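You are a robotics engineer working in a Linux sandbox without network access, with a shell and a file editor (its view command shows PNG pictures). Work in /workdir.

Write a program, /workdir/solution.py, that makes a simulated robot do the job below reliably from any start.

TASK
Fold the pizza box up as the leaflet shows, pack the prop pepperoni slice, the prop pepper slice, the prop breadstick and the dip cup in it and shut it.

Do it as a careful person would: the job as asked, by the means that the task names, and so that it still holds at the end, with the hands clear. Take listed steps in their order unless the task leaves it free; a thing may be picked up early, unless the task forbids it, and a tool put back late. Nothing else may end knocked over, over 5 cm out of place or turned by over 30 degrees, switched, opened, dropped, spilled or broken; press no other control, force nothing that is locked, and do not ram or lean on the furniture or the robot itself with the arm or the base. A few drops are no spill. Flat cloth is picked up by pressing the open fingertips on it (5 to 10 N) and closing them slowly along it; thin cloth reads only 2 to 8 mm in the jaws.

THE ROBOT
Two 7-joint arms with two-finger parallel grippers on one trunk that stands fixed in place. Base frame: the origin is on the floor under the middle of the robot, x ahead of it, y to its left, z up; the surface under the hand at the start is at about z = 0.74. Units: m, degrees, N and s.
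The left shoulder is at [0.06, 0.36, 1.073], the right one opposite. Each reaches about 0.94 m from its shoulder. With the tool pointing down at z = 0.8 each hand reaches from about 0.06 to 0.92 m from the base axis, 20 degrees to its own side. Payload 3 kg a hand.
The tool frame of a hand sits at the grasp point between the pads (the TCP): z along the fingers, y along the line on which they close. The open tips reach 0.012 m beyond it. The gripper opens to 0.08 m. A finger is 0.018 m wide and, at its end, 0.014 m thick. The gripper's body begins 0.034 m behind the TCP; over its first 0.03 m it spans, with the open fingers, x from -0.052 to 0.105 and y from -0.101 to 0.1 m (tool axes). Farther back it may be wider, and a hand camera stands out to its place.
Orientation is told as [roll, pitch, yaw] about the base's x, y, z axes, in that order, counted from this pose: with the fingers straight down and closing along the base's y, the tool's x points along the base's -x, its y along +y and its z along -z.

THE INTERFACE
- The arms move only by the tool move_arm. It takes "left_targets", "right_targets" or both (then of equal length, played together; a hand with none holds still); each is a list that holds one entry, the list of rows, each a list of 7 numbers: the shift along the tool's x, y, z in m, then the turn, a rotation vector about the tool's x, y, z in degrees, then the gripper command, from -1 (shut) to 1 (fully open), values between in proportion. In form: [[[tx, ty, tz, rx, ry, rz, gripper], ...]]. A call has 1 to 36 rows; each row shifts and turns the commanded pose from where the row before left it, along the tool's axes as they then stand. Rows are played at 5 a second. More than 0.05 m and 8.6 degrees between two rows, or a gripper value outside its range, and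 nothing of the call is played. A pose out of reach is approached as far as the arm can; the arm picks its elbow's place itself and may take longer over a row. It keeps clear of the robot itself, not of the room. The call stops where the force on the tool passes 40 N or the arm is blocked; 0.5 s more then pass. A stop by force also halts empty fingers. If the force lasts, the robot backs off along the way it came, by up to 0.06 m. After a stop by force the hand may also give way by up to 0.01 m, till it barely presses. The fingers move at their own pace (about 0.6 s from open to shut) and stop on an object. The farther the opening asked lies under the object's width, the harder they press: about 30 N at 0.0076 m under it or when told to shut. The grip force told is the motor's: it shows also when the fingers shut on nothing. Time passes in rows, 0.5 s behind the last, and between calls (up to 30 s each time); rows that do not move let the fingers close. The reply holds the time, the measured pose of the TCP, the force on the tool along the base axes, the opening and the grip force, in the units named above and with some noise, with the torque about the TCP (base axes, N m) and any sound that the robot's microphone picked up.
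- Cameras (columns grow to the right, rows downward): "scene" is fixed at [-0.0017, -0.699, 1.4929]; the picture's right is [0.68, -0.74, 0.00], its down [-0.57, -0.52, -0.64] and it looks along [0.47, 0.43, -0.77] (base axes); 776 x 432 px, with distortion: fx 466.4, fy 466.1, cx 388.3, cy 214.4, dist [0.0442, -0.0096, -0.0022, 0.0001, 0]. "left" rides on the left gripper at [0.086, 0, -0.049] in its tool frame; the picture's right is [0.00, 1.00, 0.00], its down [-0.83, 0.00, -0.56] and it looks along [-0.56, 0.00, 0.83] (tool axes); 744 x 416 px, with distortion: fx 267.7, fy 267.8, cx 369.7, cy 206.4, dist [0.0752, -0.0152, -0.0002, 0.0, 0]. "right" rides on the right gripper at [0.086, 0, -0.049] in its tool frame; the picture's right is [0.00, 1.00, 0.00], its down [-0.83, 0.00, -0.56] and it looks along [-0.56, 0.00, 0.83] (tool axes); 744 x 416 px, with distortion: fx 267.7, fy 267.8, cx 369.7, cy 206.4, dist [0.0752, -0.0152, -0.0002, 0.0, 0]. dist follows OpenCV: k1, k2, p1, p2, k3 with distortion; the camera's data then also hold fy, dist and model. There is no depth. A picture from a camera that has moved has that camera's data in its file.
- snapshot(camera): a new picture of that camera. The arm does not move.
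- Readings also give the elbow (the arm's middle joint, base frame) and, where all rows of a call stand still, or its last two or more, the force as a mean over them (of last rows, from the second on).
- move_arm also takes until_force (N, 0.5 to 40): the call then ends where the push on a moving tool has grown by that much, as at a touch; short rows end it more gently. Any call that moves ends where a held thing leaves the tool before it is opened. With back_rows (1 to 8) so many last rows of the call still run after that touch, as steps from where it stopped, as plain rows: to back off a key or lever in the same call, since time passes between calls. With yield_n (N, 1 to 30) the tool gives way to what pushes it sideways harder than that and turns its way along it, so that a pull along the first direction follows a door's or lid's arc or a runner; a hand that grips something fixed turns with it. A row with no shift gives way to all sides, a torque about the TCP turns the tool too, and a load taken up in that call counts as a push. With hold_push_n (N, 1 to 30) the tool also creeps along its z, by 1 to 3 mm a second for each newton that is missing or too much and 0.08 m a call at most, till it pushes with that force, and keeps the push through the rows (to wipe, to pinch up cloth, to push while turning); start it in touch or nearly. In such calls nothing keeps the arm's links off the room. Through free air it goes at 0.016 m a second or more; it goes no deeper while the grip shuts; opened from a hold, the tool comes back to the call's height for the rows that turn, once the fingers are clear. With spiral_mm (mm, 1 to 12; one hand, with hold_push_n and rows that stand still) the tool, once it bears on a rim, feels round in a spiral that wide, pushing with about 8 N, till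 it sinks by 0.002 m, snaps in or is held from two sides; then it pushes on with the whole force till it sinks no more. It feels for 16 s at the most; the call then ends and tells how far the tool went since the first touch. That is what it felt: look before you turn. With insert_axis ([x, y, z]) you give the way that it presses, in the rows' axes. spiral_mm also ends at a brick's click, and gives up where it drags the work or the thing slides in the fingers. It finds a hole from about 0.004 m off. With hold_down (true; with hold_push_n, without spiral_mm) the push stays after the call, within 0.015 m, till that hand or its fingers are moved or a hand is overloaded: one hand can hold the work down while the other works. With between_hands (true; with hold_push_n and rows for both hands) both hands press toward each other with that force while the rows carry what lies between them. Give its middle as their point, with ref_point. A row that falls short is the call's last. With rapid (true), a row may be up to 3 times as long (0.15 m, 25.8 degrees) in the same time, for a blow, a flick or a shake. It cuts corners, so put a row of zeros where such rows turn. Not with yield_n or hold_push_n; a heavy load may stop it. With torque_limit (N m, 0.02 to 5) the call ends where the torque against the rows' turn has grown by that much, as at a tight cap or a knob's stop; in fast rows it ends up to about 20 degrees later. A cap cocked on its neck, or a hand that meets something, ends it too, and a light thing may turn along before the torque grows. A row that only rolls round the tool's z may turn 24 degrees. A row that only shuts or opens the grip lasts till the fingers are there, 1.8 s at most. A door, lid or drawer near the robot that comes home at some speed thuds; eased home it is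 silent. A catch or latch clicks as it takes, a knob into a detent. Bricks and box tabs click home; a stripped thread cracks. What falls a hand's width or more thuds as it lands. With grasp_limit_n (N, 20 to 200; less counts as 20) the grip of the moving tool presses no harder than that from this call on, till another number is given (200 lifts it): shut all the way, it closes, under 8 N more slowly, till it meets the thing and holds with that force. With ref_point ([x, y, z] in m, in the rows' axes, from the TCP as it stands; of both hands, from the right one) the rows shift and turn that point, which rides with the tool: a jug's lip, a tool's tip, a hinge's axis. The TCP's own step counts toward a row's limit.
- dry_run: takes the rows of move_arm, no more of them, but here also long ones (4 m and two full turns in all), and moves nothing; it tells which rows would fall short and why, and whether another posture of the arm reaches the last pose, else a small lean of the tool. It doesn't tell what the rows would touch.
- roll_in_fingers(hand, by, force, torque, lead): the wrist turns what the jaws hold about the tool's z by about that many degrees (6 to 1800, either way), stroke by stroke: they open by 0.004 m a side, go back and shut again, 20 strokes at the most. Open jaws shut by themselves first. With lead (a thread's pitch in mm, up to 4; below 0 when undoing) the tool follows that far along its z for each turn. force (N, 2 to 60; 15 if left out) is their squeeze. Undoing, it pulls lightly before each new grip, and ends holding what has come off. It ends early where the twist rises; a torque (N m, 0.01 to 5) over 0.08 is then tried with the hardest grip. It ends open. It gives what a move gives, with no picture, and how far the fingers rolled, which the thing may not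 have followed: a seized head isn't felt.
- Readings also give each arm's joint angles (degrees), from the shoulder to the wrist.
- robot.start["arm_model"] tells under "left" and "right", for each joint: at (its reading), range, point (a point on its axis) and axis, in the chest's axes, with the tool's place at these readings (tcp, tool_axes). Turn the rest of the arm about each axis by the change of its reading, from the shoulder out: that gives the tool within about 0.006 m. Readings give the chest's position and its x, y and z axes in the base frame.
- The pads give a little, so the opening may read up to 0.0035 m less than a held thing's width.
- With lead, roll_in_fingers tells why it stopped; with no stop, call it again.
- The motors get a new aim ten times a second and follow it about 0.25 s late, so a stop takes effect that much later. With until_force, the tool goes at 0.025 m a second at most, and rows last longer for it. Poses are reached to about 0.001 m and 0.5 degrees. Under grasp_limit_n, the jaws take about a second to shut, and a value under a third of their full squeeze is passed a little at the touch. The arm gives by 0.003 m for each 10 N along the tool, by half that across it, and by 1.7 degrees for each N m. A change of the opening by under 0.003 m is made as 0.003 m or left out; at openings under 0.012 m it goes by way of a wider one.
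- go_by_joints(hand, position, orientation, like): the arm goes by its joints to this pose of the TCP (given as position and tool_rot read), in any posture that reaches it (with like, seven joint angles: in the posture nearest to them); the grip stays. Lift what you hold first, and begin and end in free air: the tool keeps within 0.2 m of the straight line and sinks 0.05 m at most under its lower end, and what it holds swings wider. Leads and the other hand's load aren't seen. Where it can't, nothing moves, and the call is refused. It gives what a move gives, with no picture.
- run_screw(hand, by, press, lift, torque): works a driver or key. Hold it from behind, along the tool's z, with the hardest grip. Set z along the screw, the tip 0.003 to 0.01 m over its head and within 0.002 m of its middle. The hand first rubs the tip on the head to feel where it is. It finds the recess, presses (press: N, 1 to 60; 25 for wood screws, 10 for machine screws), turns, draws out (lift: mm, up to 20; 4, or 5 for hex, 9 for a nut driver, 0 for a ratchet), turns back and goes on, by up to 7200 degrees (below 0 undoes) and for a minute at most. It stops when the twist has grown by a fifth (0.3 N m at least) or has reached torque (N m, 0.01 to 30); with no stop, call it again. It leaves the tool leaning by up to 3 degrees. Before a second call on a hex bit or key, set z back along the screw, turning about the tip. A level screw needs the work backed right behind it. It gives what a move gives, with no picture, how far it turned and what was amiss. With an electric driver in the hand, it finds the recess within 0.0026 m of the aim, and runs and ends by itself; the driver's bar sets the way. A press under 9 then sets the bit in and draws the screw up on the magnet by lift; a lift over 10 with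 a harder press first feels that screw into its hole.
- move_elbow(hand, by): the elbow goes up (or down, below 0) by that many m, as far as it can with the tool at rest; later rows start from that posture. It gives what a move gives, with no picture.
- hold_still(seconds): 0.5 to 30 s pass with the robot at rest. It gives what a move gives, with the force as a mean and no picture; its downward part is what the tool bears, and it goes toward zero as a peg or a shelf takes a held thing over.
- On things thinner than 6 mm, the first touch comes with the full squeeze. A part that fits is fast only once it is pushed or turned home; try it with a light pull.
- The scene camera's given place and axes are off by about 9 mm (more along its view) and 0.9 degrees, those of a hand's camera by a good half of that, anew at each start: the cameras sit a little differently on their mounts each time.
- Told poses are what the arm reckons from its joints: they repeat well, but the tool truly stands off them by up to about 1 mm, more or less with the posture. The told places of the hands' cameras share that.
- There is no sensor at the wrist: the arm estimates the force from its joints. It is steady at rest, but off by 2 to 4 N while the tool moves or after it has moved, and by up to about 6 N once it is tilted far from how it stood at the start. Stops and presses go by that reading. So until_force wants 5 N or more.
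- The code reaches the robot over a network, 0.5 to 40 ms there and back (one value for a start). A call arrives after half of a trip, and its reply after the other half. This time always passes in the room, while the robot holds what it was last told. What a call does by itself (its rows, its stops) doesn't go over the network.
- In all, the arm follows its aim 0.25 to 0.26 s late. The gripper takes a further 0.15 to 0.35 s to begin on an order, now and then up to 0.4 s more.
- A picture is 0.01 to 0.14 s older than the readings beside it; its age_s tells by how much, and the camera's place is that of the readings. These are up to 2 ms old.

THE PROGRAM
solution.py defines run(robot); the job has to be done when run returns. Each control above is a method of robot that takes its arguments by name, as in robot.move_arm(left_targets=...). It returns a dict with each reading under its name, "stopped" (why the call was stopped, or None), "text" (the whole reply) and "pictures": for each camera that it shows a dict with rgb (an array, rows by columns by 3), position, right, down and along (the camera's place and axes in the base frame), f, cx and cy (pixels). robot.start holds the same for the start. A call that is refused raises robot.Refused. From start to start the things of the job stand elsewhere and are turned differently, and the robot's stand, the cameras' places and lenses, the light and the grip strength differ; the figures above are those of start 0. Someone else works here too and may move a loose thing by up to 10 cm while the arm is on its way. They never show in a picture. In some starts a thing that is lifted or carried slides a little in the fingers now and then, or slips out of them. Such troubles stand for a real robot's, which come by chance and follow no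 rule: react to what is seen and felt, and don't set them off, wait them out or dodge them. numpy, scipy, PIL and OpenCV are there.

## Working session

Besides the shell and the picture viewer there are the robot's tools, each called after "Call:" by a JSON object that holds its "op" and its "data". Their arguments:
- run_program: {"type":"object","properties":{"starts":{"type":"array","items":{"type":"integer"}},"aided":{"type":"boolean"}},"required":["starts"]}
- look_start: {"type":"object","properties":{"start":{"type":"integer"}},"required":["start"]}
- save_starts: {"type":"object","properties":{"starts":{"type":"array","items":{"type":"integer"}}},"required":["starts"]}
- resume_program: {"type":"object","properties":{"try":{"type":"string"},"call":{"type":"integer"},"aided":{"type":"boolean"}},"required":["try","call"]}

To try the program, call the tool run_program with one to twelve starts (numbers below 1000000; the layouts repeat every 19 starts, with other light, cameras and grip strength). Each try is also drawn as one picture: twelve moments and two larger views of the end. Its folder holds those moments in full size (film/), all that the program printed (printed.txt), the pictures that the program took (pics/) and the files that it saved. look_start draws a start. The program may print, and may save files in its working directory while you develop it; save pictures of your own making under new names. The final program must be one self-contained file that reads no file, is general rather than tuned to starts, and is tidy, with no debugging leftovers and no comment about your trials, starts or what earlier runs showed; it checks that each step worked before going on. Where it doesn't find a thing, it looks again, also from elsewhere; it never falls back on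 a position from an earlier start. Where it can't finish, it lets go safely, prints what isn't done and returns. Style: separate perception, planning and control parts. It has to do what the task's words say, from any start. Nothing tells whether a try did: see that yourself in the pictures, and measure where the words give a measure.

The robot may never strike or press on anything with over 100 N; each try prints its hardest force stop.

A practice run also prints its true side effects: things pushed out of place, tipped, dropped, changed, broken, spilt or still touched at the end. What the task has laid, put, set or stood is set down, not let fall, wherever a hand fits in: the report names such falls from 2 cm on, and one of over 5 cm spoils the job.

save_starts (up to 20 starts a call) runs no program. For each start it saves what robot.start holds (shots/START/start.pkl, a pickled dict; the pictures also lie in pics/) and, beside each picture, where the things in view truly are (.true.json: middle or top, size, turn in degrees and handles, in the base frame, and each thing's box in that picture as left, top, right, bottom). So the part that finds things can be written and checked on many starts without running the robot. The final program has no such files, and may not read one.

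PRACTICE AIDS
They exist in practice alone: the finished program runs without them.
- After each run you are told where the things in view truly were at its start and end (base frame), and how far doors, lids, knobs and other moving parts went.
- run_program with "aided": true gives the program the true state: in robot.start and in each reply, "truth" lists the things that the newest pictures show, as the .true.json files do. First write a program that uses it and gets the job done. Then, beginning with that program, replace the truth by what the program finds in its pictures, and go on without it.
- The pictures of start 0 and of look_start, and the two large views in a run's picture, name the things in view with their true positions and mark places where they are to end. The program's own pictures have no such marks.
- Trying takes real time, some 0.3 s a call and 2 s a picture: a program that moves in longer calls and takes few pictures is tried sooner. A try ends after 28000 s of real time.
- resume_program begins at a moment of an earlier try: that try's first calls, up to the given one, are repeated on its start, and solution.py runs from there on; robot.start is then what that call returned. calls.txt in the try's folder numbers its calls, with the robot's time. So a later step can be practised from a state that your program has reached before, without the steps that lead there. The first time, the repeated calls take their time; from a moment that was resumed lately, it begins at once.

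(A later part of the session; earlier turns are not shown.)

View /workdir/v/p117.png

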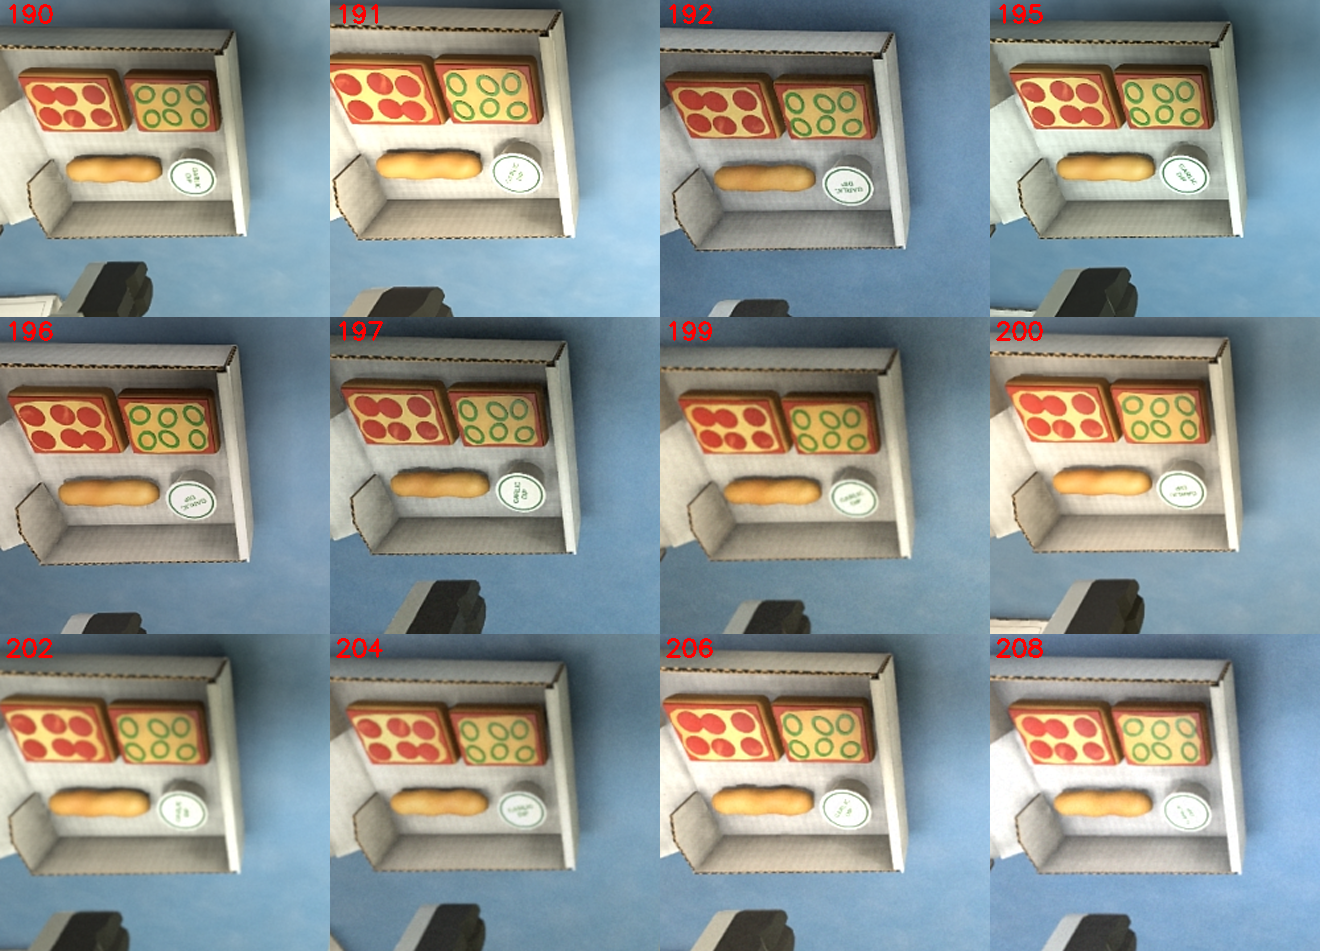

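View /workdir/runs/117_start204/film.png

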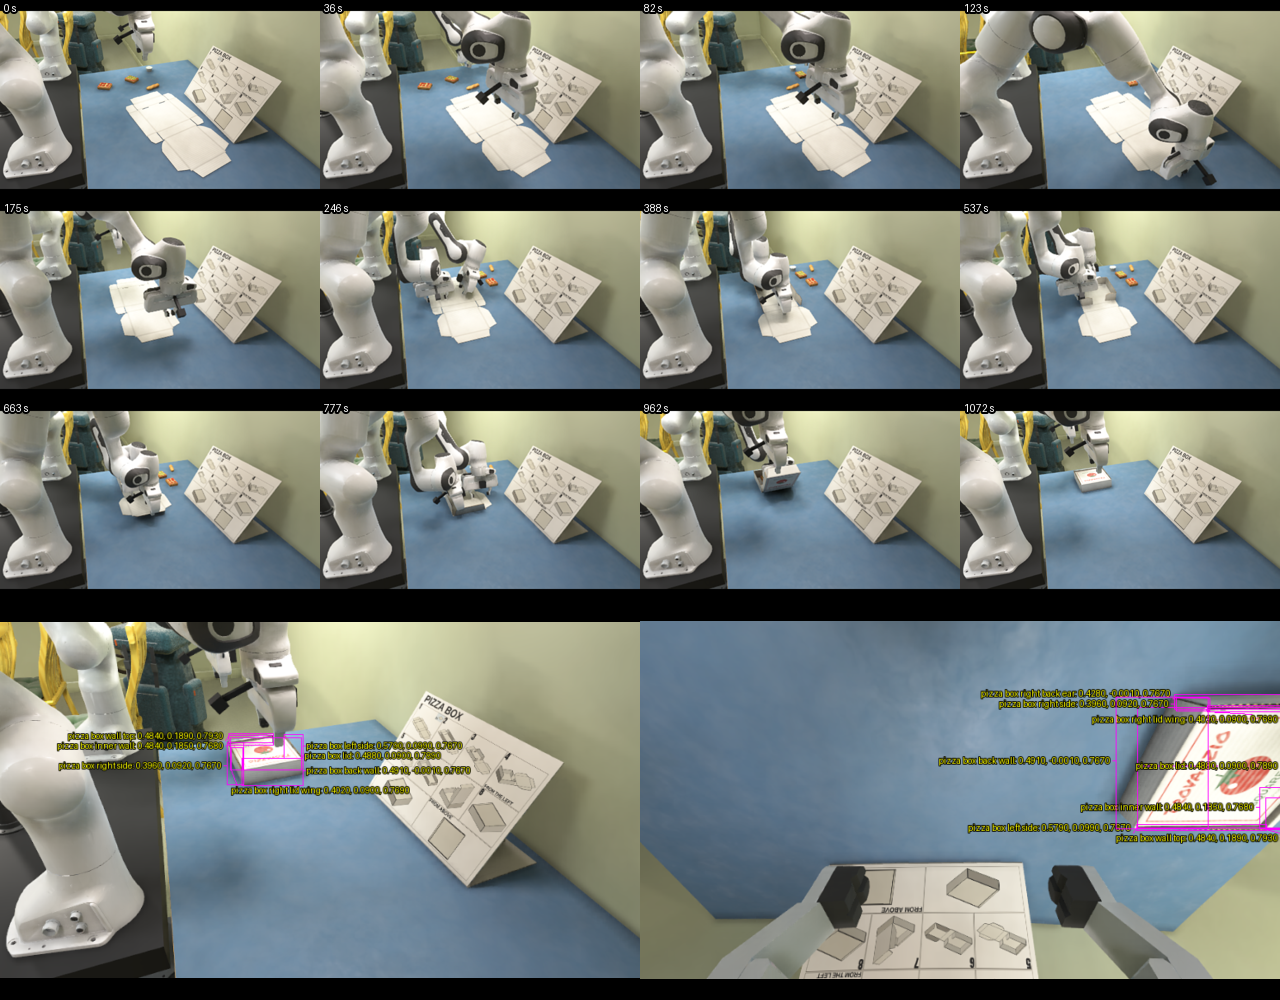

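Call:
{"op": "run_program", "data": {"starts": [164,183,193,194,198,201,203,205,207,209,214,221]}}

```text
start 164: the program ran to its end; ended at 1007 s after 540 calls; force stops 0; side effects: none; picture: runs/118_start164/film.png
truly, at the start (base frame, m): pizza box middle [0.569, -0.284, 0.741], turned 141.0 degrees; prop pepperoni slice middle [0.519, 0.084, 0.751], turned 74.0 degrees; pizza box inside top [0.568, -0.286, 0.743], turned 141.0 degrees; prop pepper slice middle [0.689, -0.009, 0.751], turned -73.0 degrees; prop breadstick middle [0.794, 0.099, 0.751], turned -15.0 degrees; dip cup middle [0.591, 0.23, 0.753], turned -57.0 degrees; pizza box back wall middle [0.492, -0.379, 0.741], turned to -0.0 degrees (shut 90.0, open 0.0); pizza box left side middle [0.66, -0.358, 0.741], turned to 0.0 degrees (shut 90.0, open 0.0); pizza box right side middle [0.477, -0.211, 0.741], turned to 0.0 degrees (shut 90.0, open 0.0); pizza box left back ear middle [0.584, -0.452, 0.741], turned to 0.0 degrees (shut 90.0, open 0.0); pizza box right back ear middle [0.401, -0.306, 0.741], turned to 0.0 degrees (shut 90.0, open 0.0); pizza box front wall middle [0.645, -0.189, 0.741], turned to -0.0 degrees (shut 90.0, open 0.0); pizza box wall top middle [0.663, -0.166, 0.741], turned to -0.0 degrees (shut 90.0, open 0.0); pizza box lid middle [0.419, -0.471, 0.741], turned to 0.0 degrees (shut 90.0, open 0.0); pizza box left front ear middle [0.737, -0.262, 0.741], turned to -0.0 degrees (shut 90.0, open 0.0); pizza box right front ear middle [0.554, -0.115, 0.741], turned to -0.0 degrees (shut 90.0, open 0.0)
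truly, at the end (base frame, m): pizza box middle [0.492, 0.095, 0.741], turned -178.0 degrees; pizza box wall top middle [0.489, 0.189, 0.793], turned to 85.4 degrees (shut 90.0, open 0.0); pizza box right front ear middle [0.426, 0.187, 0.767], turned to 89.6 degrees (shut 90.0, open 0.0); pizza box lid flap middle [0.489, 0.181, 0.774], turned to 87.8 degrees (shut 90.0, open 0.0); pizza box front wall middle [0.489, 0.192, 0.767], turned to 89.5 degrees (shut 90.0, open 0.0); pizza box inner wall middle [0.489, 0.185, 0.768], turned to 93.8 degrees (shut 90.0, open 0.0); pizza box lid middle [0.492, 0.088, 0.794], turned to 91.8 degrees (shut 90.0, open 0.0); pizza box right lid wing middle [0.407, 0.089, 0.774], turned to 95.9 degrees (shut 90.0, open 0.0); pizza box right side middle [0.4, 0.093, 0.767], turned to 89.5 degrees (shut 90.0, open 0.0); pizza box left lid wing middle [0.577, 0.095, 0.774], turned to 94.2 degrees (shut 90.0, open 0.0); pizza box left side middle [0.584, 0.098, 0.767], turned to 89.5 degrees (shut 90.0, open 0.0); pizza box right back ear middle [0.432, 0.0, 0.767], turned to 89.4 degrees (shut 90.0, open 0.0); pizza box back wall middle [0.495, -0.002, 0.767], turned to 87.5 degrees (shut 90.0, open 0.0)
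truly, parts that move: pizza box back wall turns from 90 (shut) to 0 (open) degrees: -0 at the start, -1 to 90.5 on the way, 87.5 at the end; pizza box left side turns from 90 (shut) to 0 (open) degrees: 0 at the start, 0 to 146.5 on the way, 89.5 at the end; pizza box right side turns from 90 (shut) to 0 (open) degrees: 0 at the start, 0 to 142.1 on the way, 89.5 at the end; pizza box left back ear turns from 90 (shut) to 0 (open) degrees: 0 at the start, -27.9 to 152.3 on the way, 89.8 at the end; pizza box right back ear turns from 90 (shut) to 0 (open) degrees: 0 at the start, -16.6 to 150 on the way, 89.4 at the end; pizza box front wall turns from 90 (shut) to 0 (open) degrees: -0 at the start, -0 to 91.1 on the way, 89.5 at the end; pizza box wall top turns from 90 (shut) to 0 (open) degrees: -0 at the start, -0 to 97.9 on the way, 85.4 at the end; pizza box lid turns from 90 (shut) to 0 (open) degrees: 0 at the start, -1.5 to 92.1 on the way, 91.8 at the end
clear the props away: the prop is not where it was seen
The box is folded, packed and shut.

start 183: the program ran to its end; ended at 1002 s after 525 calls; force stops 0; side effects: none; picture: runs/118_start183/film.png
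truly, at the start (base frame, m): pizza box middle [0.569, -0.284, 0.741], turned 141.0 degrees; prop pepperoni slice middle [0.519, 0.084, 0.751], turned 74.0 degrees; pizza box inside top [0.568, -0.286, 0.743], turned 141.0 degrees; prop pepper slice middle [0.689, -0.009, 0.751], turned -73.0 degrees; prop breadstick middle [0.794, 0.099, 0.751], turned -15.0 degrees; dip cup middle [0.591, 0.23, 0.753], turned -57.0 degrees; pizza box back wall middle [0.492, -0.38, 0.741], turned to -0.0 degrees (shut 90.0, open 0.0); pizza box right side middle [0.477, -0.211, 0.741], turned to 0.0 degrees (shut 90.0, open 0.0); pizza box right back ear middle [0.401, -0.306, 0.741], turned to 0.0 degrees (shut 90.0, open 0.0); pizza box left side middle [0.66, -0.358, 0.741], turned to 0.0 degrees (shut 90.0, open 0.0); pizza box front wall middle [0.645, -0.189, 0.741], turned to -0.0 degrees (shut 90.0, open 0.0); pizza box left back ear middle [0.583, -0.453, 0.741], turned to 0.0 degrees (shut 90.0, open 0.0); pizza box right front ear middle [0.554, -0.116, 0.741], turned to -0.0 degrees (shut 90.0, open 0.0); pizza box wall top middle [0.663, -0.167, 0.741], turned to -0.0 degrees (shut 90.0, open 0.0); pizza box lid middle [0.419, -0.471, 0.741], turned to 0.0 degrees (shut 90.0, open 0.0); pizza box left front ear middle [0.737, -0.262, 0.741], turned to -0.0 degrees (shut 90.0, open 0.0)
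truly, at the end (base frame, m): pizza box wall top middle [0.485, 0.185, 0.793], turned to 84.9 degrees (shut 90.0, open 0.0); pizza box right front ear middle [0.423, 0.182, 0.767], turned to 89.6 degrees (shut 90.0, open 0.0); pizza box front wall middle [0.485, 0.188, 0.767], turned to 89.5 degrees (shut 90.0, open 0.0); pizza box inner wall middle [0.485, 0.181, 0.768], turned to 94.3 degrees (shut 90.0, open 0.0); pizza box lid flap middle [0.486, 0.177, 0.765], turned to 87.9 degrees (shut 90.0, open 0.0); pizza box lid middle [0.489, 0.086, 0.789], turned to 92.3 degrees (shut 90.0, open 0.0); pizza box right lid wing middle [0.403, 0.086, 0.769], turned to 94.1 degrees (shut 90.0, open 0.0); pizza box right side middle [0.397, 0.088, 0.767], turned to 89.6 degrees (shut 90.0, open 0.0); pizza box left side middle [0.58, 0.095, 0.767], turned to 89.5 degrees (shut 90.0, open 0.0); pizza box right back ear middle [0.429, -0.004, 0.767], turned to 89.6 degrees (shut 90.0, open 0.0); pizza box back wall middle [0.492, -0.005, 0.767], turned to 89.8 degrees (shut 90.0, open 0.0)
truly, parts that move: pizza box back wall turns from 90 (shut) to 0 (open) degrees: -0 at the start, -0.9 to 90.5 on the way, 89.8 at the end; pizza box right side turns from 90 (shut) to 0 (open) degrees: 0 at the start, 0 to 142 on the way, 89.6 at the end; pizza box right back ear turns from 90 (shut) to 0 (open) degrees: 0 at the start, -16.2 to 150.4 on the way, 89.6 at the end; pizza box left side turns from 90 (shut) to 0 (open) degrees: 0 at the start, 0 to 146.7 on the way, 89.5 at the end; pizza box front wall turns from 90 (shut) to 0 (open) degrees: -0 at the start, -0 to 91.2 on the way, 89.5 at the end; pizza box left back ear turns from 90 (shut) to 0 (open) degrees: 0 at the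 start, -27.9 to 149.4 on the way, 89.6 at the end; pizza box right front ear turns from 90 (shut) to 0 (open) degrees: -0 at the start, -16.2 to 149.6 on the way, 89.6 at the end; pizza box wall top turns from 90 (shut) to 0 (open) degrees: -0 at the start, -0 to 98.1 on the way, 84.9 at the end
clear the props away: stopped in row 2 (left hand): the held thing left the tool; the commanded pose is now the measured one
The box is folded, packed and shut.

start 193: the program ran to its end; ended at 904 s after 484 calls; force stops 0; side effects: none; picture: runs/118_start193/film.png
truly, at the start (base frame, m): pizza box middle [0.643, -0.117, 0.741], turned 150.0 degrees; prop pepperoni slice middle [0.478, 0.217, 0.751], turned 111.0 degrees; pizza box inside top [0.643, -0.119, 0.743], turned 150.0 degrees; prop pepper slice middle [0.646, 0.308, 0.751], turned 128.0 degrees; prop breadstick middle [0.779, 0.35, 0.751], turned -109.0 degrees; dip cup middle [0.541, 0.36, 0.753], turned -30.0 degrees; pizza box right side middle [0.542, -0.058, 0.741], turned to 0.0 degrees (shut 90.0, open 0.0); pizza box back wall middle [0.582, -0.223, 0.741], turned to -0.0 degrees (shut 90.0, open 0.0); pizza box right back ear middle [0.481, -0.164, 0.741], turned to 0.0 degrees (shut 90.0, open 0.0); pizza box front wall middle [0.705, -0.011, 0.741], turned to -0.0 degrees (shut 90.0, open 0.0); pizza box right front ear middle [0.604, 0.048, 0.741], turned to -0.0 degrees (shut 90.0, open 0.0); pizza box left side middle [0.745, -0.176, 0.741], turned to 0.0 degrees (shut 90.0, open 0.0); pizza box wall top middle [0.719, 0.013, 0.741], turned to -0.0 degrees (shut 90.0, open 0.0); pizza box left back ear middle [0.683, -0.281, 0.741], turned to 0.0 degrees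 (shut 90.0, open 0.0); pizza box inner wall middle [0.734, 0.038, 0.741], turned to 0.0 degrees (shut 90.0, open 0.0); pizza box left front ear middle [0.806, -0.07, 0.741], turned to -0.0 degrees (shut 90.0, open 0.0)
truly, at the end (base frame, m): pizza box wall top middle [0.487, 0.188, 0.793], turned to 84.4 degrees (shut 90.0, open 0.0); pizza box right front ear middle [0.425, 0.186, 0.767], turned to 89.6 degrees (shut 90.0, open 0.0); pizza box front wall middle [0.487, 0.191, 0.767], turned to 89.5 degrees (shut 90.0, open 0.0); pizza box inner wall middle [0.487, 0.184, 0.768], turned to 94.7 degrees (shut 90.0, open 0.0); pizza box lid flap middle [0.487, 0.181, 0.765], turned to 88.1 degrees (shut 90.0, open 0.0); pizza box lid middle [0.49, 0.089, 0.789], turned to 92.1 degrees (shut 90.0, open 0.0); pizza box right lid wing middle [0.405, 0.09, 0.769], turned to 94.6 degrees (shut 90.0, open 0.0); pizza box right side middle [0.398, 0.092, 0.767], turned to 89.5 degrees (shut 90.0, open 0.0); pizza box left side middle [0.582, 0.097, 0.767], turned to 89.5 degrees (shut 90.0, open 0.0); pizza box right back ear middle [0.43, -0.001, 0.767], turned to 89.6 degrees (shut 90.0, open 0.0); pizza box back wall middle [0.493, -0.002, 0.767], turned to 89.9 degrees (shut 90.0, open 0.0)
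truly, parts that move: pizza box right side turns from 90 (shut) to 0 (open) degrees: 0 at the start, 0 to 143.1 on the way, 89.5 at the end; pizza box back wall turns from 90 (shut) to 0 (open) degrees: -0 at the start, -0.9 to 90.5 on the way, 89.9 at the end; pizza box right back ear turns from 90 (shut) to 0 (open) degrees: 0 at the start, -19.4 to 152 on the way, 89.6 at the end; pizza box front wall turns from 90 (shut) to 0 (open) degrees: -0 at the start, -0 to 91.2 on the way, 89.5 at the end; pizza box right front ear turns from 90 (shut) to 0 (open) degrees: -0 at the start, -19.4 to 148.8 on the way, 89.6 at the end; pizza box left side turns from 90 (shut) to 0 (open) degrees: 0 at the start, 0 to 146.6 on the way, 89.5 at the end; pizza box wall top turns from 90 (shut) to 0 (open) degrees: -0 at the start, -0 to 97.9 on the way, 84.4 at the end; pizza box left back ear turns from 90 (shut) to 0 (open) degrees: 0 at the start, -27.9 to 148.7 on the way, 89.6 at the end
pack the pepper slice: the prop is not where it was seen
The box is folded, packed and shut.

start 194: the program ran to its end; ended at 910 s after 474 calls; force stops 0; side effects: none; picture: runs/118_start194/film.png
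truly, at the start (base frame, m): pizza box middle [0.577, -0.093, 0.741], turned 178.0 degrees; prop pepperoni slice middle [0.571, 0.389, 0.751], turned 32.0 degrees; pizza box inside top [0.577, -0.095, 0.743], turned 178.0 degrees; prop pepper slice middle [0.692, 0.187, 0.751], turned -151.0 degrees; prop breadstick middle [0.502, 0.203, 0.751], turned -101.0 degrees; dip cup middle [0.365, 0.243, 0.753], turned 131.0 degrees; pizza box back wall middle [0.574, -0.215, 0.741], turned to -0.0 degrees (shut 90.0, open 0.0); pizza box left back ear middle [0.691, -0.218, 0.741], turned to 0.0 degrees (shut 90.0, open 0.0); pizza box left side middle [0.694, -0.096, 0.741], turned to 0.0 degrees (shut 90.0, open 0.0); pizza box lid middle [0.57, -0.332, 0.741], turned to 0.0 degrees (shut 90.0, open 0.0); pizza box right back ear middle [0.457, -0.211, 0.741], turned to 0.0 degrees (shut 90.0, open 0.0); pizza box left lid wing middle [0.677, -0.338, 0.741], turned to 0.0 degrees (shut 90.0, open 0.0); leaflet middle [0.891, -0.099, 0.873], turned -89.0 degrees; pizza box right side middle [0.46, -0.09, 0.741], turned to 0.0 degrees (shut 90.0, open 0.0); pizza box front wall middle [0.58, 0.029, 0.741], turned to -0.0 degrees (shut 90.0, open 0.0); pizza box left front ear middle [0.697, 0.026, 0.741], turned to -0.0 degrees (shut 90.0, open 0.0)
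truly, at the end (base frame, m): pizza box middle [0.491, 0.092, 0.741], turned -178.0 degrees; pizza box wall top middle [0.488, 0.186, 0.793], turned to 83.5 degrees (shut 90.0, open 0.0); pizza box right front ear middle [0.426, 0.184, 0.767], turned to 89.6 degrees (shut 90.0, open 0.0); pizza box front wall middle [0.488, 0.189, 0.767], turned to 89.5 degrees (shut 90.0, open 0.0); pizza box inner wall middle [0.489, 0.182, 0.768], turned to 95.7 degrees (shut 90.0, open 0.0); pizza box lid flap middle [0.489, 0.178, 0.765], turned to 85.8 degrees (shut 90.0, open 0.0); pizza box lid middle [0.491, 0.086, 0.789], turned to 94.0 degrees (shut 90.0, open 0.0); pizza box right side middle [0.399, 0.09, 0.767], turned to 89.6 degrees (shut 90.0, open 0.0); pizza box right lid wing middle [0.406, 0.086, 0.769], turned to 94.7 degrees (shut 90.0, open 0.0); pizza box left side middle [0.583, 0.095, 0.767], turned to 89.6 degrees (shut 90.0, open 0.0); pizza box right back ear middle [0.431, -0.003, 0.767], turned to 89.9 degrees (shut 90.0, open 0.0); pizza box back wall middle [0.494, -0.005, 0.767], turned to 88.0 degrees (shut 90.0, open 0.0)
truly, parts that move: pizza box back wall turns from 90 (shut) to 0 (open) degrees: -0 at the start, -1 to 90.5 on the way, 88 at the end; pizza box left back ear turns from 90 (shut) to 0 (open) degrees: 0 at the start, -26.7 to 147.7 on the way, 89.4 at the end; pizza box left side turns from 90 (shut) to 0 (open) degrees: 0 at the start, -0.1 to 145.8 on the way, 89.6 at the end; pizza box lid turns from 90 (shut) to 0 (open) degrees: 0 at the start, -1.6 to 94 on the way, 94 at the end; pizza box right back ear turns from 90 (shut) to 0 (open) degrees: 0 at the start, -18.5 to 150.4 on the way, 89.9 at the end; pizza box left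 lid wing turns from 90 (shut) to 0 (open) degrees: 0 at the start, 0 to 156.7 on the way, 93.3 at the end; pizza box right side turns from 90 (shut) to 0 (open) degrees: 0 at the start, 0 to 142.8 on the way, 89.6 at the end; pizza box front wall turns from 90 (shut) to 0 (open) degrees: -0 at the start, -0 to 91.2 on the way, 89.5 at the end
The box is folded, packed and shut.

start 198: the program ran to its end; ended at 1094 s after 597 calls; force stops 1, the hardest at 40 N; side effects: none; picture: runs/118_start198/film.png
truly, at the start (base frame, m): pizza box middle [0.645, -0.125, 0.741], turned -146.0 degrees; prop pepperoni slice middle [0.64, 0.156, 0.751], turned -128.0 degrees; pizza box inside top [0.646, -0.127, 0.743], turned -146.0 degrees; prop pepper slice middle [0.849, 0.175, 0.751], turned -16.0 degrees; prop breadstick middle [0.827, 0.062, 0.751], turned -27.0 degrees; dip cup middle [0.76, 0.222, 0.753], turned -15.0 degrees; pizza box right side middle [0.548, -0.19, 0.741], turned to 0.0 degrees (shut 90.0, open 0.0); pizza box right back ear middle [0.616, -0.292, 0.741], turned to 0.0 degrees (shut 90.0, open 0.0); pizza box back wall middle [0.713, -0.227, 0.741], turned to -0.0 degrees (shut 90.0, open 0.0); pizza box right front ear middle [0.48, -0.089, 0.741], turned to -0.0 degrees (shut 90.0, open 0.0); pizza box front wall middle [0.577, -0.024, 0.741], turned to -0.0 degrees (shut 90.0, open 0.0); pizza box wall top middle [0.561, 0.0, 0.741], turned to 0.0 degrees (shut 90.0, open 0.0); pizza box left side middle [0.743, -0.06, 0.741], turned to 0.0 degrees (shut 90.0, open 0.0); pizza box inner wall middle [0.546, 0.024, 0.741], turned to 0.0 degrees (shut 90.0, open 0.0); pizza box left back ear middle [0.81,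 -0.162, 0.741], turned to 0.0 degrees (shut 90.0, open 0.0); pizza box left front ear middle [0.675, 0.041, 0.741], turned to -0.0 degrees (shut 90.0, open 0.0)
truly, at the end (base frame, m): pizza box middle [0.49, 0.095, 0.741], turned -178.0 degrees; pizza box wall top middle [0.487, 0.189, 0.793], turned to 85.2 degrees (shut 90.0, open 0.0); pizza box front wall middle [0.487, 0.192, 0.767], turned to 89.5 degrees (shut 90.0, open 0.0); pizza box inner wall middle [0.487, 0.185, 0.768], turned to 94.0 degrees (shut 90.0, open 0.0); pizza box lid flap middle [0.487, 0.181, 0.765], turned to 87.9 degrees (shut 90.0, open 0.0); pizza box lid middle [0.491, 0.09, 0.789], turned to 92.3 degrees (shut 90.0, open 0.0); pizza box right lid wing middle [0.406, 0.09, 0.769], turned to 95.4 degrees (shut 90.0, open 0.0); pizza box right side middle [0.399, 0.092, 0.767], turned to 89.6 degrees (shut 90.0, open 0.0); pizza box left side middle [0.582, 0.099, 0.767], turned to 89.5 degrees (shut 90.0, open 0.0); pizza box right back ear middle [0.431, 0.0, 0.767], turned to 89.7 degrees (shut 90.0, open 0.0); pizza box back wall middle [0.494, -0.001, 0.767], turned to 89.8 degrees (shut 90.0, open 0.0)
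truly, parts that move: pizza box right side turns from 90 (shut) to 0 (open) degrees: 0 at the start, 0 to 142.2 on the way, 89.6 at the end; pizza box right back ear turns from 90 (shut) to 0 (open) degrees: 0 at the start, -16.9 to 150.7 on the way, 89.7 at the end; pizza box back wall turns from 90 (shut) to 0 (open) degrees: -0 at the start, -0.8 to 90.5 on the way, 89.8 at the end; pizza box right front ear turns from 90 (shut) to 0 (open) degrees: -0 at the start, -16.9 to 149.6 on the way, 89.6 at the end; pizza box front wall turns from 90 (shut) to 0 (open) degrees: -0 at the start, -0 to 91.2 on the way, 89.5 at the end; pizza box wall top turns from 90 (shut) to 0 (open) degrees: 0 at the start, 0 to 97.5 on the way, 85.2 at the end; pizza box left side turns from 90 (shut) to 0 (open) degrees: 0 at the start, -0.1 to 146.2 on the way, 89.5 at the end; pizza box inner wall turns from 90 (shut) to 0 (open) degrees: 0 at the start, 0 to 107.9 on the way, 94 at the end
bring the box to its place: stopped in row 11 (right hand): the force on the tool passed its limit at 40 N (the readings are from after the stop); the commanded pose is now the measured one
fetch the props: stopped in row 12 (left hand): the held thing left the tool; the commanded pose is now the measured one
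pack the pepperoni slice: stopped in row 4 (left hand): the held thing left the tool; the commanded pose is now the measured one
The box is folded, packed and shut.

start 201: the program ran to its end; ended at 901 s after 471 calls; force stops 0; side effects: none; picture: runs/118_start201/film.png
truly, at the start (base frame, m): pizza box middle [0.685, -0.244, 0.741], turned 178.0 degrees; prop pepperoni slice middle [0.575, 0.172, 0.751], turned 49.0 degrees; pizza box inside top [0.684, -0.246, 0.743], turned 178.0 degrees; prop pepper slice middle [0.8, 0.257, 0.751], turned 114.0 degrees; prop breadstick middle [0.674, 0.01, 0.751], turned -90.0 degrees; dip cup middle [0.775, 0.165, 0.753], turned -28.0 degrees; pizza box right side middle [0.567, -0.24, 0.741], turned to 0.0 degrees (shut 90.0, open 0.0); pizza box right front ear middle [0.572, -0.118, 0.741], turned to -0.0 degrees (shut 90.0, open 0.0); pizza box right back ear middle [0.563, -0.362, 0.741], turned to 0.0 degrees (shut 90.0, open 0.0); pizza box front wall middle [0.689, -0.122, 0.741], turned to -0.0 degrees (shut 90.0, open 0.0); pizza box wall top middle [0.69, -0.093, 0.741], turned to -0.0 degrees (shut 90.0, open 0.0); pizza box inner wall middle [0.691, -0.064, 0.741], turned to 0.0 degrees (shut 90.0, open 0.0); pizza box back wall middle [0.68, -0.366, 0.741], turned to -0.0 degrees (shut 90.0, open 0.0); pizza box right lid wing middle [0.569, -0.483, 0.741], turned to 0.0 degrees (shut 90.0, open 0.0); pizza box left side middle [0.802, -0.248, 0.741], turned to 0.0 degrees (shut 90.0, open 0.0); pizza box left front ear middle [0.806, -0.126, 0.741], turned to -0.0 degrees (shut 90.0, open 0.0)
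truly, at the end (base frame, m): pizza box middle [0.486, 0.093, 0.741], turned -178.0 degrees; pizza box wall top middle [0.484, 0.187, 0.793], turned to 84.7 degrees (shut 90.0, open 0.0); pizza box right front ear middle [0.421, 0.185, 0.767], turned to 89.6 degrees (shut 90.0, open 0.0); pizza box front wall middle [0.484, 0.19, 0.767], turned to 89.5 degrees (shut 90.0, open 0.0); pizza box inner wall middle [0.484, 0.183, 0.768], turned to 94.5 degrees (shut 90.0, open 0.0); pizza box lid flap middle [0.484, 0.178, 0.765], turned to 85.4 degrees (shut 90.0, open 0.0); pizza box lid middle [0.487, 0.086, 0.789], turned to 94.4 degrees (shut 90.0, open 0.0); pizza box right side middle [0.395, 0.091, 0.767], turned to 89.6 degrees (shut 90.0, open 0.0); pizza box right lid wing middle [0.401, 0.086, 0.769], turned to 94.6 degrees (shut 90.0, open 0.0); pizza box left side middle [0.578, 0.096, 0.767], turned to 89.6 degrees (shut 90.0, open 0.0); pizza box right back ear middle [0.426, -0.002, 0.767], turned to 89.5 degrees (shut 90.0, open 0.0); pizza box back wall middle [0.489, -0.004, 0.767], turned to 87.7 degrees (shut 90.0, open 0.0)
truly, parts that move: pizza box right side turns from 90 (shut) to 0 (open) degrees: 0 at the start, 0 to 143.1 on the way, 89.6 at the end; pizza box right front ear turns from 90 (shut) to 0 (open) degrees: -0 at the start, -19.4 to 149.2 on the way, 89.6 at the end; pizza box right back ear turns from 90 (shut) to 0 (open) degrees: 0 at the start, -19.3 to 149.8 on the way, 89.5 at the end; pizza box front wall turns from 90 (shut) to 0 (open) degrees: -0 at the start, -0 to 91.2 on the way, 89.5 at the end; pizza box wall top turns from 90 (shut) to 0 (open) degrees: -0 at the start, -0 to 97.7 on the way, 84.7 at the end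; pizza box inner wall turns from 90 (shut) to 0 (open) degrees: 0 at the start, 0 to 108.3 on the way, 94.5 at the end; pizza box back wall turns from 90 (shut) to 0 (open) degrees: -0 at the start, -0.9 to 90.5 on the way, 87.7 at the end; pizza box right lid wing turns from 90 (shut) to 0 (open) degrees: 0 at the start, 0 to 159 on the way, 94.6 at the end
The box is folded, packed and shut.

start 203: the program ran to its end; ended at 943 s after 486 calls; force stops 0; side effects: none; picture: runs/118_start203/film.png
truly, at the start (base frame, m): pizza box middle [0.43, -0.162, 0.741], turned -170.0 degrees; prop pepperoni slice middle [0.478, 0.301, 0.751], turned 151.0 degrees; pizza box inside top [0.431, -0.164, 0.743], turned -170.0 degrees; prop pepper slice middle [0.555, 0.113, 0.751], turned 15.0 degrees; prop breadstick middle [0.75, 0.205, 0.751], turned 164.0 degrees; dip cup middle [0.747, 0.051, 0.753], turned -28.0 degrees; pizza box left side middle [0.546, -0.142, 0.741], turned to 0.0 degrees (shut 90.0, open 0.0); pizza box left back ear middle [0.566, -0.263, 0.741], turned to 0.0 degrees (shut 90.0, open 0.0); leaflet middle [0.806, -0.277, 0.873], turned -97.0 degrees; pizza box back wall middle [0.451, -0.282, 0.741], turned to -0.0 degrees (shut 90.0, open 0.0); pizza box left front ear middle [0.526, -0.022, 0.741], turned to -0.0 degrees (shut 90.0, open 0.0); pizza box left lid wing middle [0.576, -0.384, 0.741], turned to 0.0 degrees (shut 90.0, open 0.0); pizza box inner wall middle [0.401, 0.015, 0.741], turned to 0.0 degrees (shut 90.0, open 0.0); pizza box front wall middle [0.41, -0.041, 0.741], turned to -0.0 degrees (shut 90.0, open 0.0); pizza box lid middle [0.47, -0.398, 0.741], turned to 0.0 degrees (shut 90.0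, open 0.0); pizza box wall top middle [0.405, -0.013, 0.741], turned to -0.0 degrees (shut 90.0, open 0.0)
truly, at the end (base frame, m): pizza box wall top middle [0.442, 0.186, 0.793], turned to 84.5 degrees (shut 90.0, open 0.0); pizza box right front ear middle [0.38, 0.184, 0.767], turned to 89.6 degrees (shut 90.0, open 0.0); pizza box front wall middle [0.442, 0.189, 0.767], turned to 89.5 degrees (shut 90.0, open 0.0); pizza box inner wall middle [0.442, 0.182, 0.768], turned to 94.7 degrees (shut 90.0, open 0.0); pizza box lid flap middle [0.442, 0.177, 0.765], turned to 85.5 degrees (shut 90.0, open 0.0); pizza box lid middle [0.444, 0.085, 0.789], turned to 94.3 degrees (shut 90.0, open 0.0); pizza box right side middle [0.353, 0.09, 0.767], turned to 89.7 degrees (shut 90.0, open 0.0); pizza box right lid wing middle [0.359, 0.086, 0.769], turned to 93.8 degrees (shut 90.0, open 0.0); pizza box left side middle [0.536, 0.095, 0.767], turned to 89.6 degrees (shut 90.0, open 0.0); pizza box right back ear middle [0.384, -0.003, 0.767], turned to 89.5 degrees (shut 90.0, open 0.0); pizza box back wall middle [0.447, -0.005, 0.767], turned to 87.7 degrees (shut 90.0, open 0.0)
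truly, parts that move: pizza box left side turns from 90 (shut) to 0 (open) degrees: 0 at the start, 0 to 146.6 on the way, 89.6 at the end; pizza box left back ear turns from 90 (shut) to 0 (open) degrees: 0 at the start, -27.9 to 150.6 on the way, 89.5 at the end; pizza box back wall turns from 90 (shut) to 0 (open) degrees: -0 at the start, -0.8 to 90.5 on the way, 87.7 at the end; pizza box left front ear turns from 90 (shut) to 0 (open) degrees: -0 at the start, -27.9 to 151.2 on the way, 89.6 at the end; pizza box left lid wing turns from 90 (shut) to 0 (open) degrees: 0 at the start, 0 to 156.4 on the way, 93.1 at the end; pizza box inner wall turns from 90 (shut) to 0 (open) degrees: 0 at the start, 0 to 107.1 on the way, 94.7 at the end; pizza box front wall turns from 90 (shut) to 0 (open) degrees: -0 at the start, -0 to 91.1 on the way, 89.5 at the end; pizza box lid turns from 90 (shut) to 0 (open) degrees: 0 at the start, -1.6 to 94.3 on the way, 94.3 at the end
pack the pepper slice: the prop is not where it was seen
The box is folded, packed and shut.

start 205: the program ran to its end; ended at 927 s after 491 calls; force stops 0; side effects: none; picture: runs/118_start205/film.png
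truly, at the start (base frame, m): pizza box middle [0.593, -0.225, 0.741], turned 178.0 degrees; prop pepperoni slice middle [0.707, 0.267, 0.751], turned -113.0 degrees; pizza box inside top [0.593, -0.226, 0.743], turned 178.0 degrees; prop pepper slice middle [0.648, 0.044, 0.751], turned 78.0 degrees; prop breadstick middle [0.488, 0.052, 0.751], turned -5.0 degrees; dip cup middle [0.633, 0.162, 0.753], turned 42.0 degrees; pizza box right side middle [0.475, -0.221, 0.741], turned to 0.0 degrees (shut 90.0, open 0.0); pizza box right back ear middle [0.472, -0.343, 0.741], turned to 0.0 degrees (shut 90.0, open 0.0); pizza box back wall middle [0.589, -0.347, 0.741], turned to -0.0 degrees (shut 90.0, open 0.0); pizza box right front ear middle [0.48, -0.098, 0.741], turned to -0.0 degrees (shut 90.0, open 0.0); pizza box inner wall middle [0.598, -0.045, 0.741], turned to 0.0 degrees (shut 90.0, open 0.0); pizza box right lid wing middle [0.478, -0.464, 0.741], turned to 0.0 degrees (shut 90.0, open 0.0); pizza box front wall middle [0.596, -0.102, 0.741], turned to -0.0 degrees (shut 90.0, open 0.0); pizza box wall top middle [0.597, -0.074, 0.741], turned to -0.0 degrees (shut 90.0, open 0.0); pizza box lid middle [0.585, -0.464, 0.741], turned to 0.0 degrees (shut 90.0, open 0.0); pizza box left side middle [0.71, -0.228, 0.741], turned to 0.0 degrees (shut 90.0, open 0.0)
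truly, at the end (base frame, m): pizza box middle [0.491, 0.093, 0.741], turned -177.0 degrees; pizza box wall top middle [0.487, 0.187, 0.793], turned to 84.8 degrees (shut 90.0, open 0.0); pizza box right front ear middle [0.424, 0.184, 0.767], turned to 89.6 degrees (shut 90.0, open 0.0); pizza box front wall middle [0.487, 0.19, 0.767], turned to 89.5 degrees (shut 90.0, open 0.0); pizza box inner wall middle [0.487, 0.183, 0.768], turned to 94.4 degrees (shut 90.0, open 0.0); pizza box lid flap middle [0.487, 0.179, 0.765], turned to 86.4 degrees (shut 90.0, open 0.0); pizza box lid middle [0.491, 0.087, 0.789], turned to 93.6 degrees (shut 90.0, open 0.0); pizza box right side middle [0.399, 0.089, 0.767], turned to 89.5 degrees (shut 90.0, open 0.0); pizza box right lid wing middle [0.406, 0.086, 0.769], turned to 95.3 degrees (shut 90.0, open 0.0); pizza box left side middle [0.582, 0.097, 0.767], turned to 89.6 degrees (shut 90.0, open 0.0); pizza box right back ear middle [0.432, -0.003, 0.767], turned to 89.5 degrees (shut 90.0, open 0.0); pizza box back wall middle [0.495, -0.004, 0.767], turned to 88.5 degrees (shut 90.0, open 0.0)
truly, parts that move: pizza box right side turns from 90 (shut) to 0 (open) degrees: 0 at the start, 0 to 143.1 on the way, 89.5 at the end; pizza box right back ear turns from 90 (shut) to 0 (open) degrees: 0 at the start, -19.3 to 149.2 on the way, 89.5 at the end; pizza box back wall turns from 90 (shut) to 0 (open) degrees: -0 at the start, -0.9 to 90.5 on the way, 88.5 at the end; pizza box right front ear turns from 90 (shut) to 0 (open) degrees: -0 at the start, -19.3 to 148.6 on the way, 89.6 at the end; pizza box inner wall turns from 90 (shut) to 0 (open) degrees: 0 at the start, 0 to 109 on the way, 94.4 at the end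; pizza box right lid wing turns from 90 (shut) to 0 (open) degrees: 0 at the start, 0 to 160.2 on the way, 95.3 at the end; pizza box front wall turns from 90 (shut) to 0 (open) degrees: -0 at the start, -0 to 91.2 on the way, 89.5 at the end; pizza box wall top turns from 90 (shut) to 0 (open) degrees: -0 at the start, -0 to 97.5 on the way, 84.8 at the end
The box is folded, packed and shut.

start 207: the program ran to its end; ended at 906 s after 481 calls; force stops 0; side effects: none; picture: runs/118_start207/film.png
truly, at the start (base frame, m): pizza box middle [0.636, -0.1, 0.741], turned 164.0 degrees; prop pepperoni slice middle [0.744, 0.214, 0.751], turned 155.0 degrees; pizza box inside top [0.636, -0.102, 0.743], turned 164.0 degrees; prop pepper slice middle [0.873, 0.287, 0.751], turned 67.0 degrees; prop breadstick middle [0.732, 0.391, 0.751], turned 45.0 degrees; dip cup middle [0.562, 0.352, 0.753], turned 148.0 degrees; pizza box right side middle [0.524, -0.068, 0.741], turned to 0.0 degrees (shut 90.0, open 0.0); pizza box right back ear middle [0.49, -0.185, 0.741], turned to 0.0 degrees (shut 90.0, open 0.0); pizza box right front ear middle [0.558, 0.05, 0.741], turned to -0.0 degrees (shut 90.0, open 0.0); pizza box back wall middle [0.602, -0.218, 0.741], turned to -0.0 degrees (shut 90.0, open 0.0); pizza box front wall middle [0.67, 0.017, 0.741], turned to -0.0 degrees (shut 90.0, open 0.0); pizza box wall top middle [0.678, 0.045, 0.741], turned to -0.0 degrees (shut 90.0, open 0.0); pizza box right lid wing middle [0.466, -0.304, 0.741], turned to 0.0 degrees (shut 90.0, open 0.0); pizza box inner wall middle [0.686, 0.072, 0.741], turned to 0.0 degrees (shut 90.0, open 0.0); pizza box lid middle [0.57, -0.33, 0.741],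 turned to 0.0 degrees (shut 90.0, open 0.0); pizza box left side middle [0.749, -0.133, 0.741], turned to 0.0 degrees (shut 90.0, open 0.0)
truly, at the end (base frame, m): pizza box wall top middle [0.527, 0.24, 0.793], turned to 82.3 degrees (shut 90.0, open 0.0); pizza box right front ear middle [0.465, 0.238, 0.767], turned to 89.6 degrees (shut 90.0, open 0.0); pizza box front wall middle [0.527, 0.243, 0.767], turned to 89.5 degrees (shut 90.0, open 0.0); pizza box inner wall middle [0.527, 0.236, 0.768], turned to 96.9 degrees (shut 90.0, open 0.0); pizza box lid flap middle [0.527, 0.233, 0.765], turned to 88.0 degrees (shut 90.0, open 0.0); pizza box lid middle [0.531, 0.142, 0.789], turned to 92.2 degrees (shut 90.0, open 0.0); pizza box right lid wing middle [0.446, 0.141, 0.769], turned to 95.0 degrees (shut 90.0, open 0.0); pizza box right side middle [0.439, 0.143, 0.767], turned to 89.6 degrees (shut 90.0, open 0.0); pizza box left side middle [0.622, 0.15, 0.767], turned to 89.5 degrees (shut 90.0, open 0.0); pizza box right back ear middle [0.471, 0.051, 0.767], turned to 89.6 degrees (shut 90.0, open 0.0); pizza box back wall middle [0.534, 0.05, 0.767], turned to 89.8 degrees (shut 90.0, open 0.0)
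truly, parts that move: pizza box right side turns from 90 (shut) to 0 (open) degrees: 0 at the start, 0 to 143 on the way, 89.6 at the end; pizza box right back ear turns from 90 (shut) to 0 (open) degrees: 0 at the start, -19 to 150.9 on the way, 89.6 at the end; pizza box right front ear turns from 90 (shut) to 0 (open) degrees: -0 at the start, -19 to 148.5 on the way, 89.6 at the end; pizza box back wall turns from 90 (shut) to 0 (open) degrees: -0 at the start, -1 to 90.5 on the way, 89.8 at the end; pizza box front wall turns from 90 (shut) to 0 (open) degrees: -0 at the start, -0 to 91.1 on the way, 89.5 at the end; pizza box wall top turns from 90 (shut) to 0 (open) degrees: -0 at the start, -0 to 98.2 on the way, 82.3 at the end; pizza box right lid wing turns from 90 (shut) to 0 (open) degrees: 0 at the start, 0 to 159.4 on the way, 95 at the end; pizza box inner wall turns from 90 (shut) to 0 (open) degrees: 0 at the start, 0 to 109.3 on the way, 96.9 at the end
pack the breadstick: stopped in row 16 (left hand): the held thing left the tool; the commanded pose is now the measured one
The box is folded, packed and shut.

start 209: the program ran to its end; ended at 1022 s after 540 calls; force stops 1, the hardest at 40 N; side effects: none; picture: runs/118_start209/film.png
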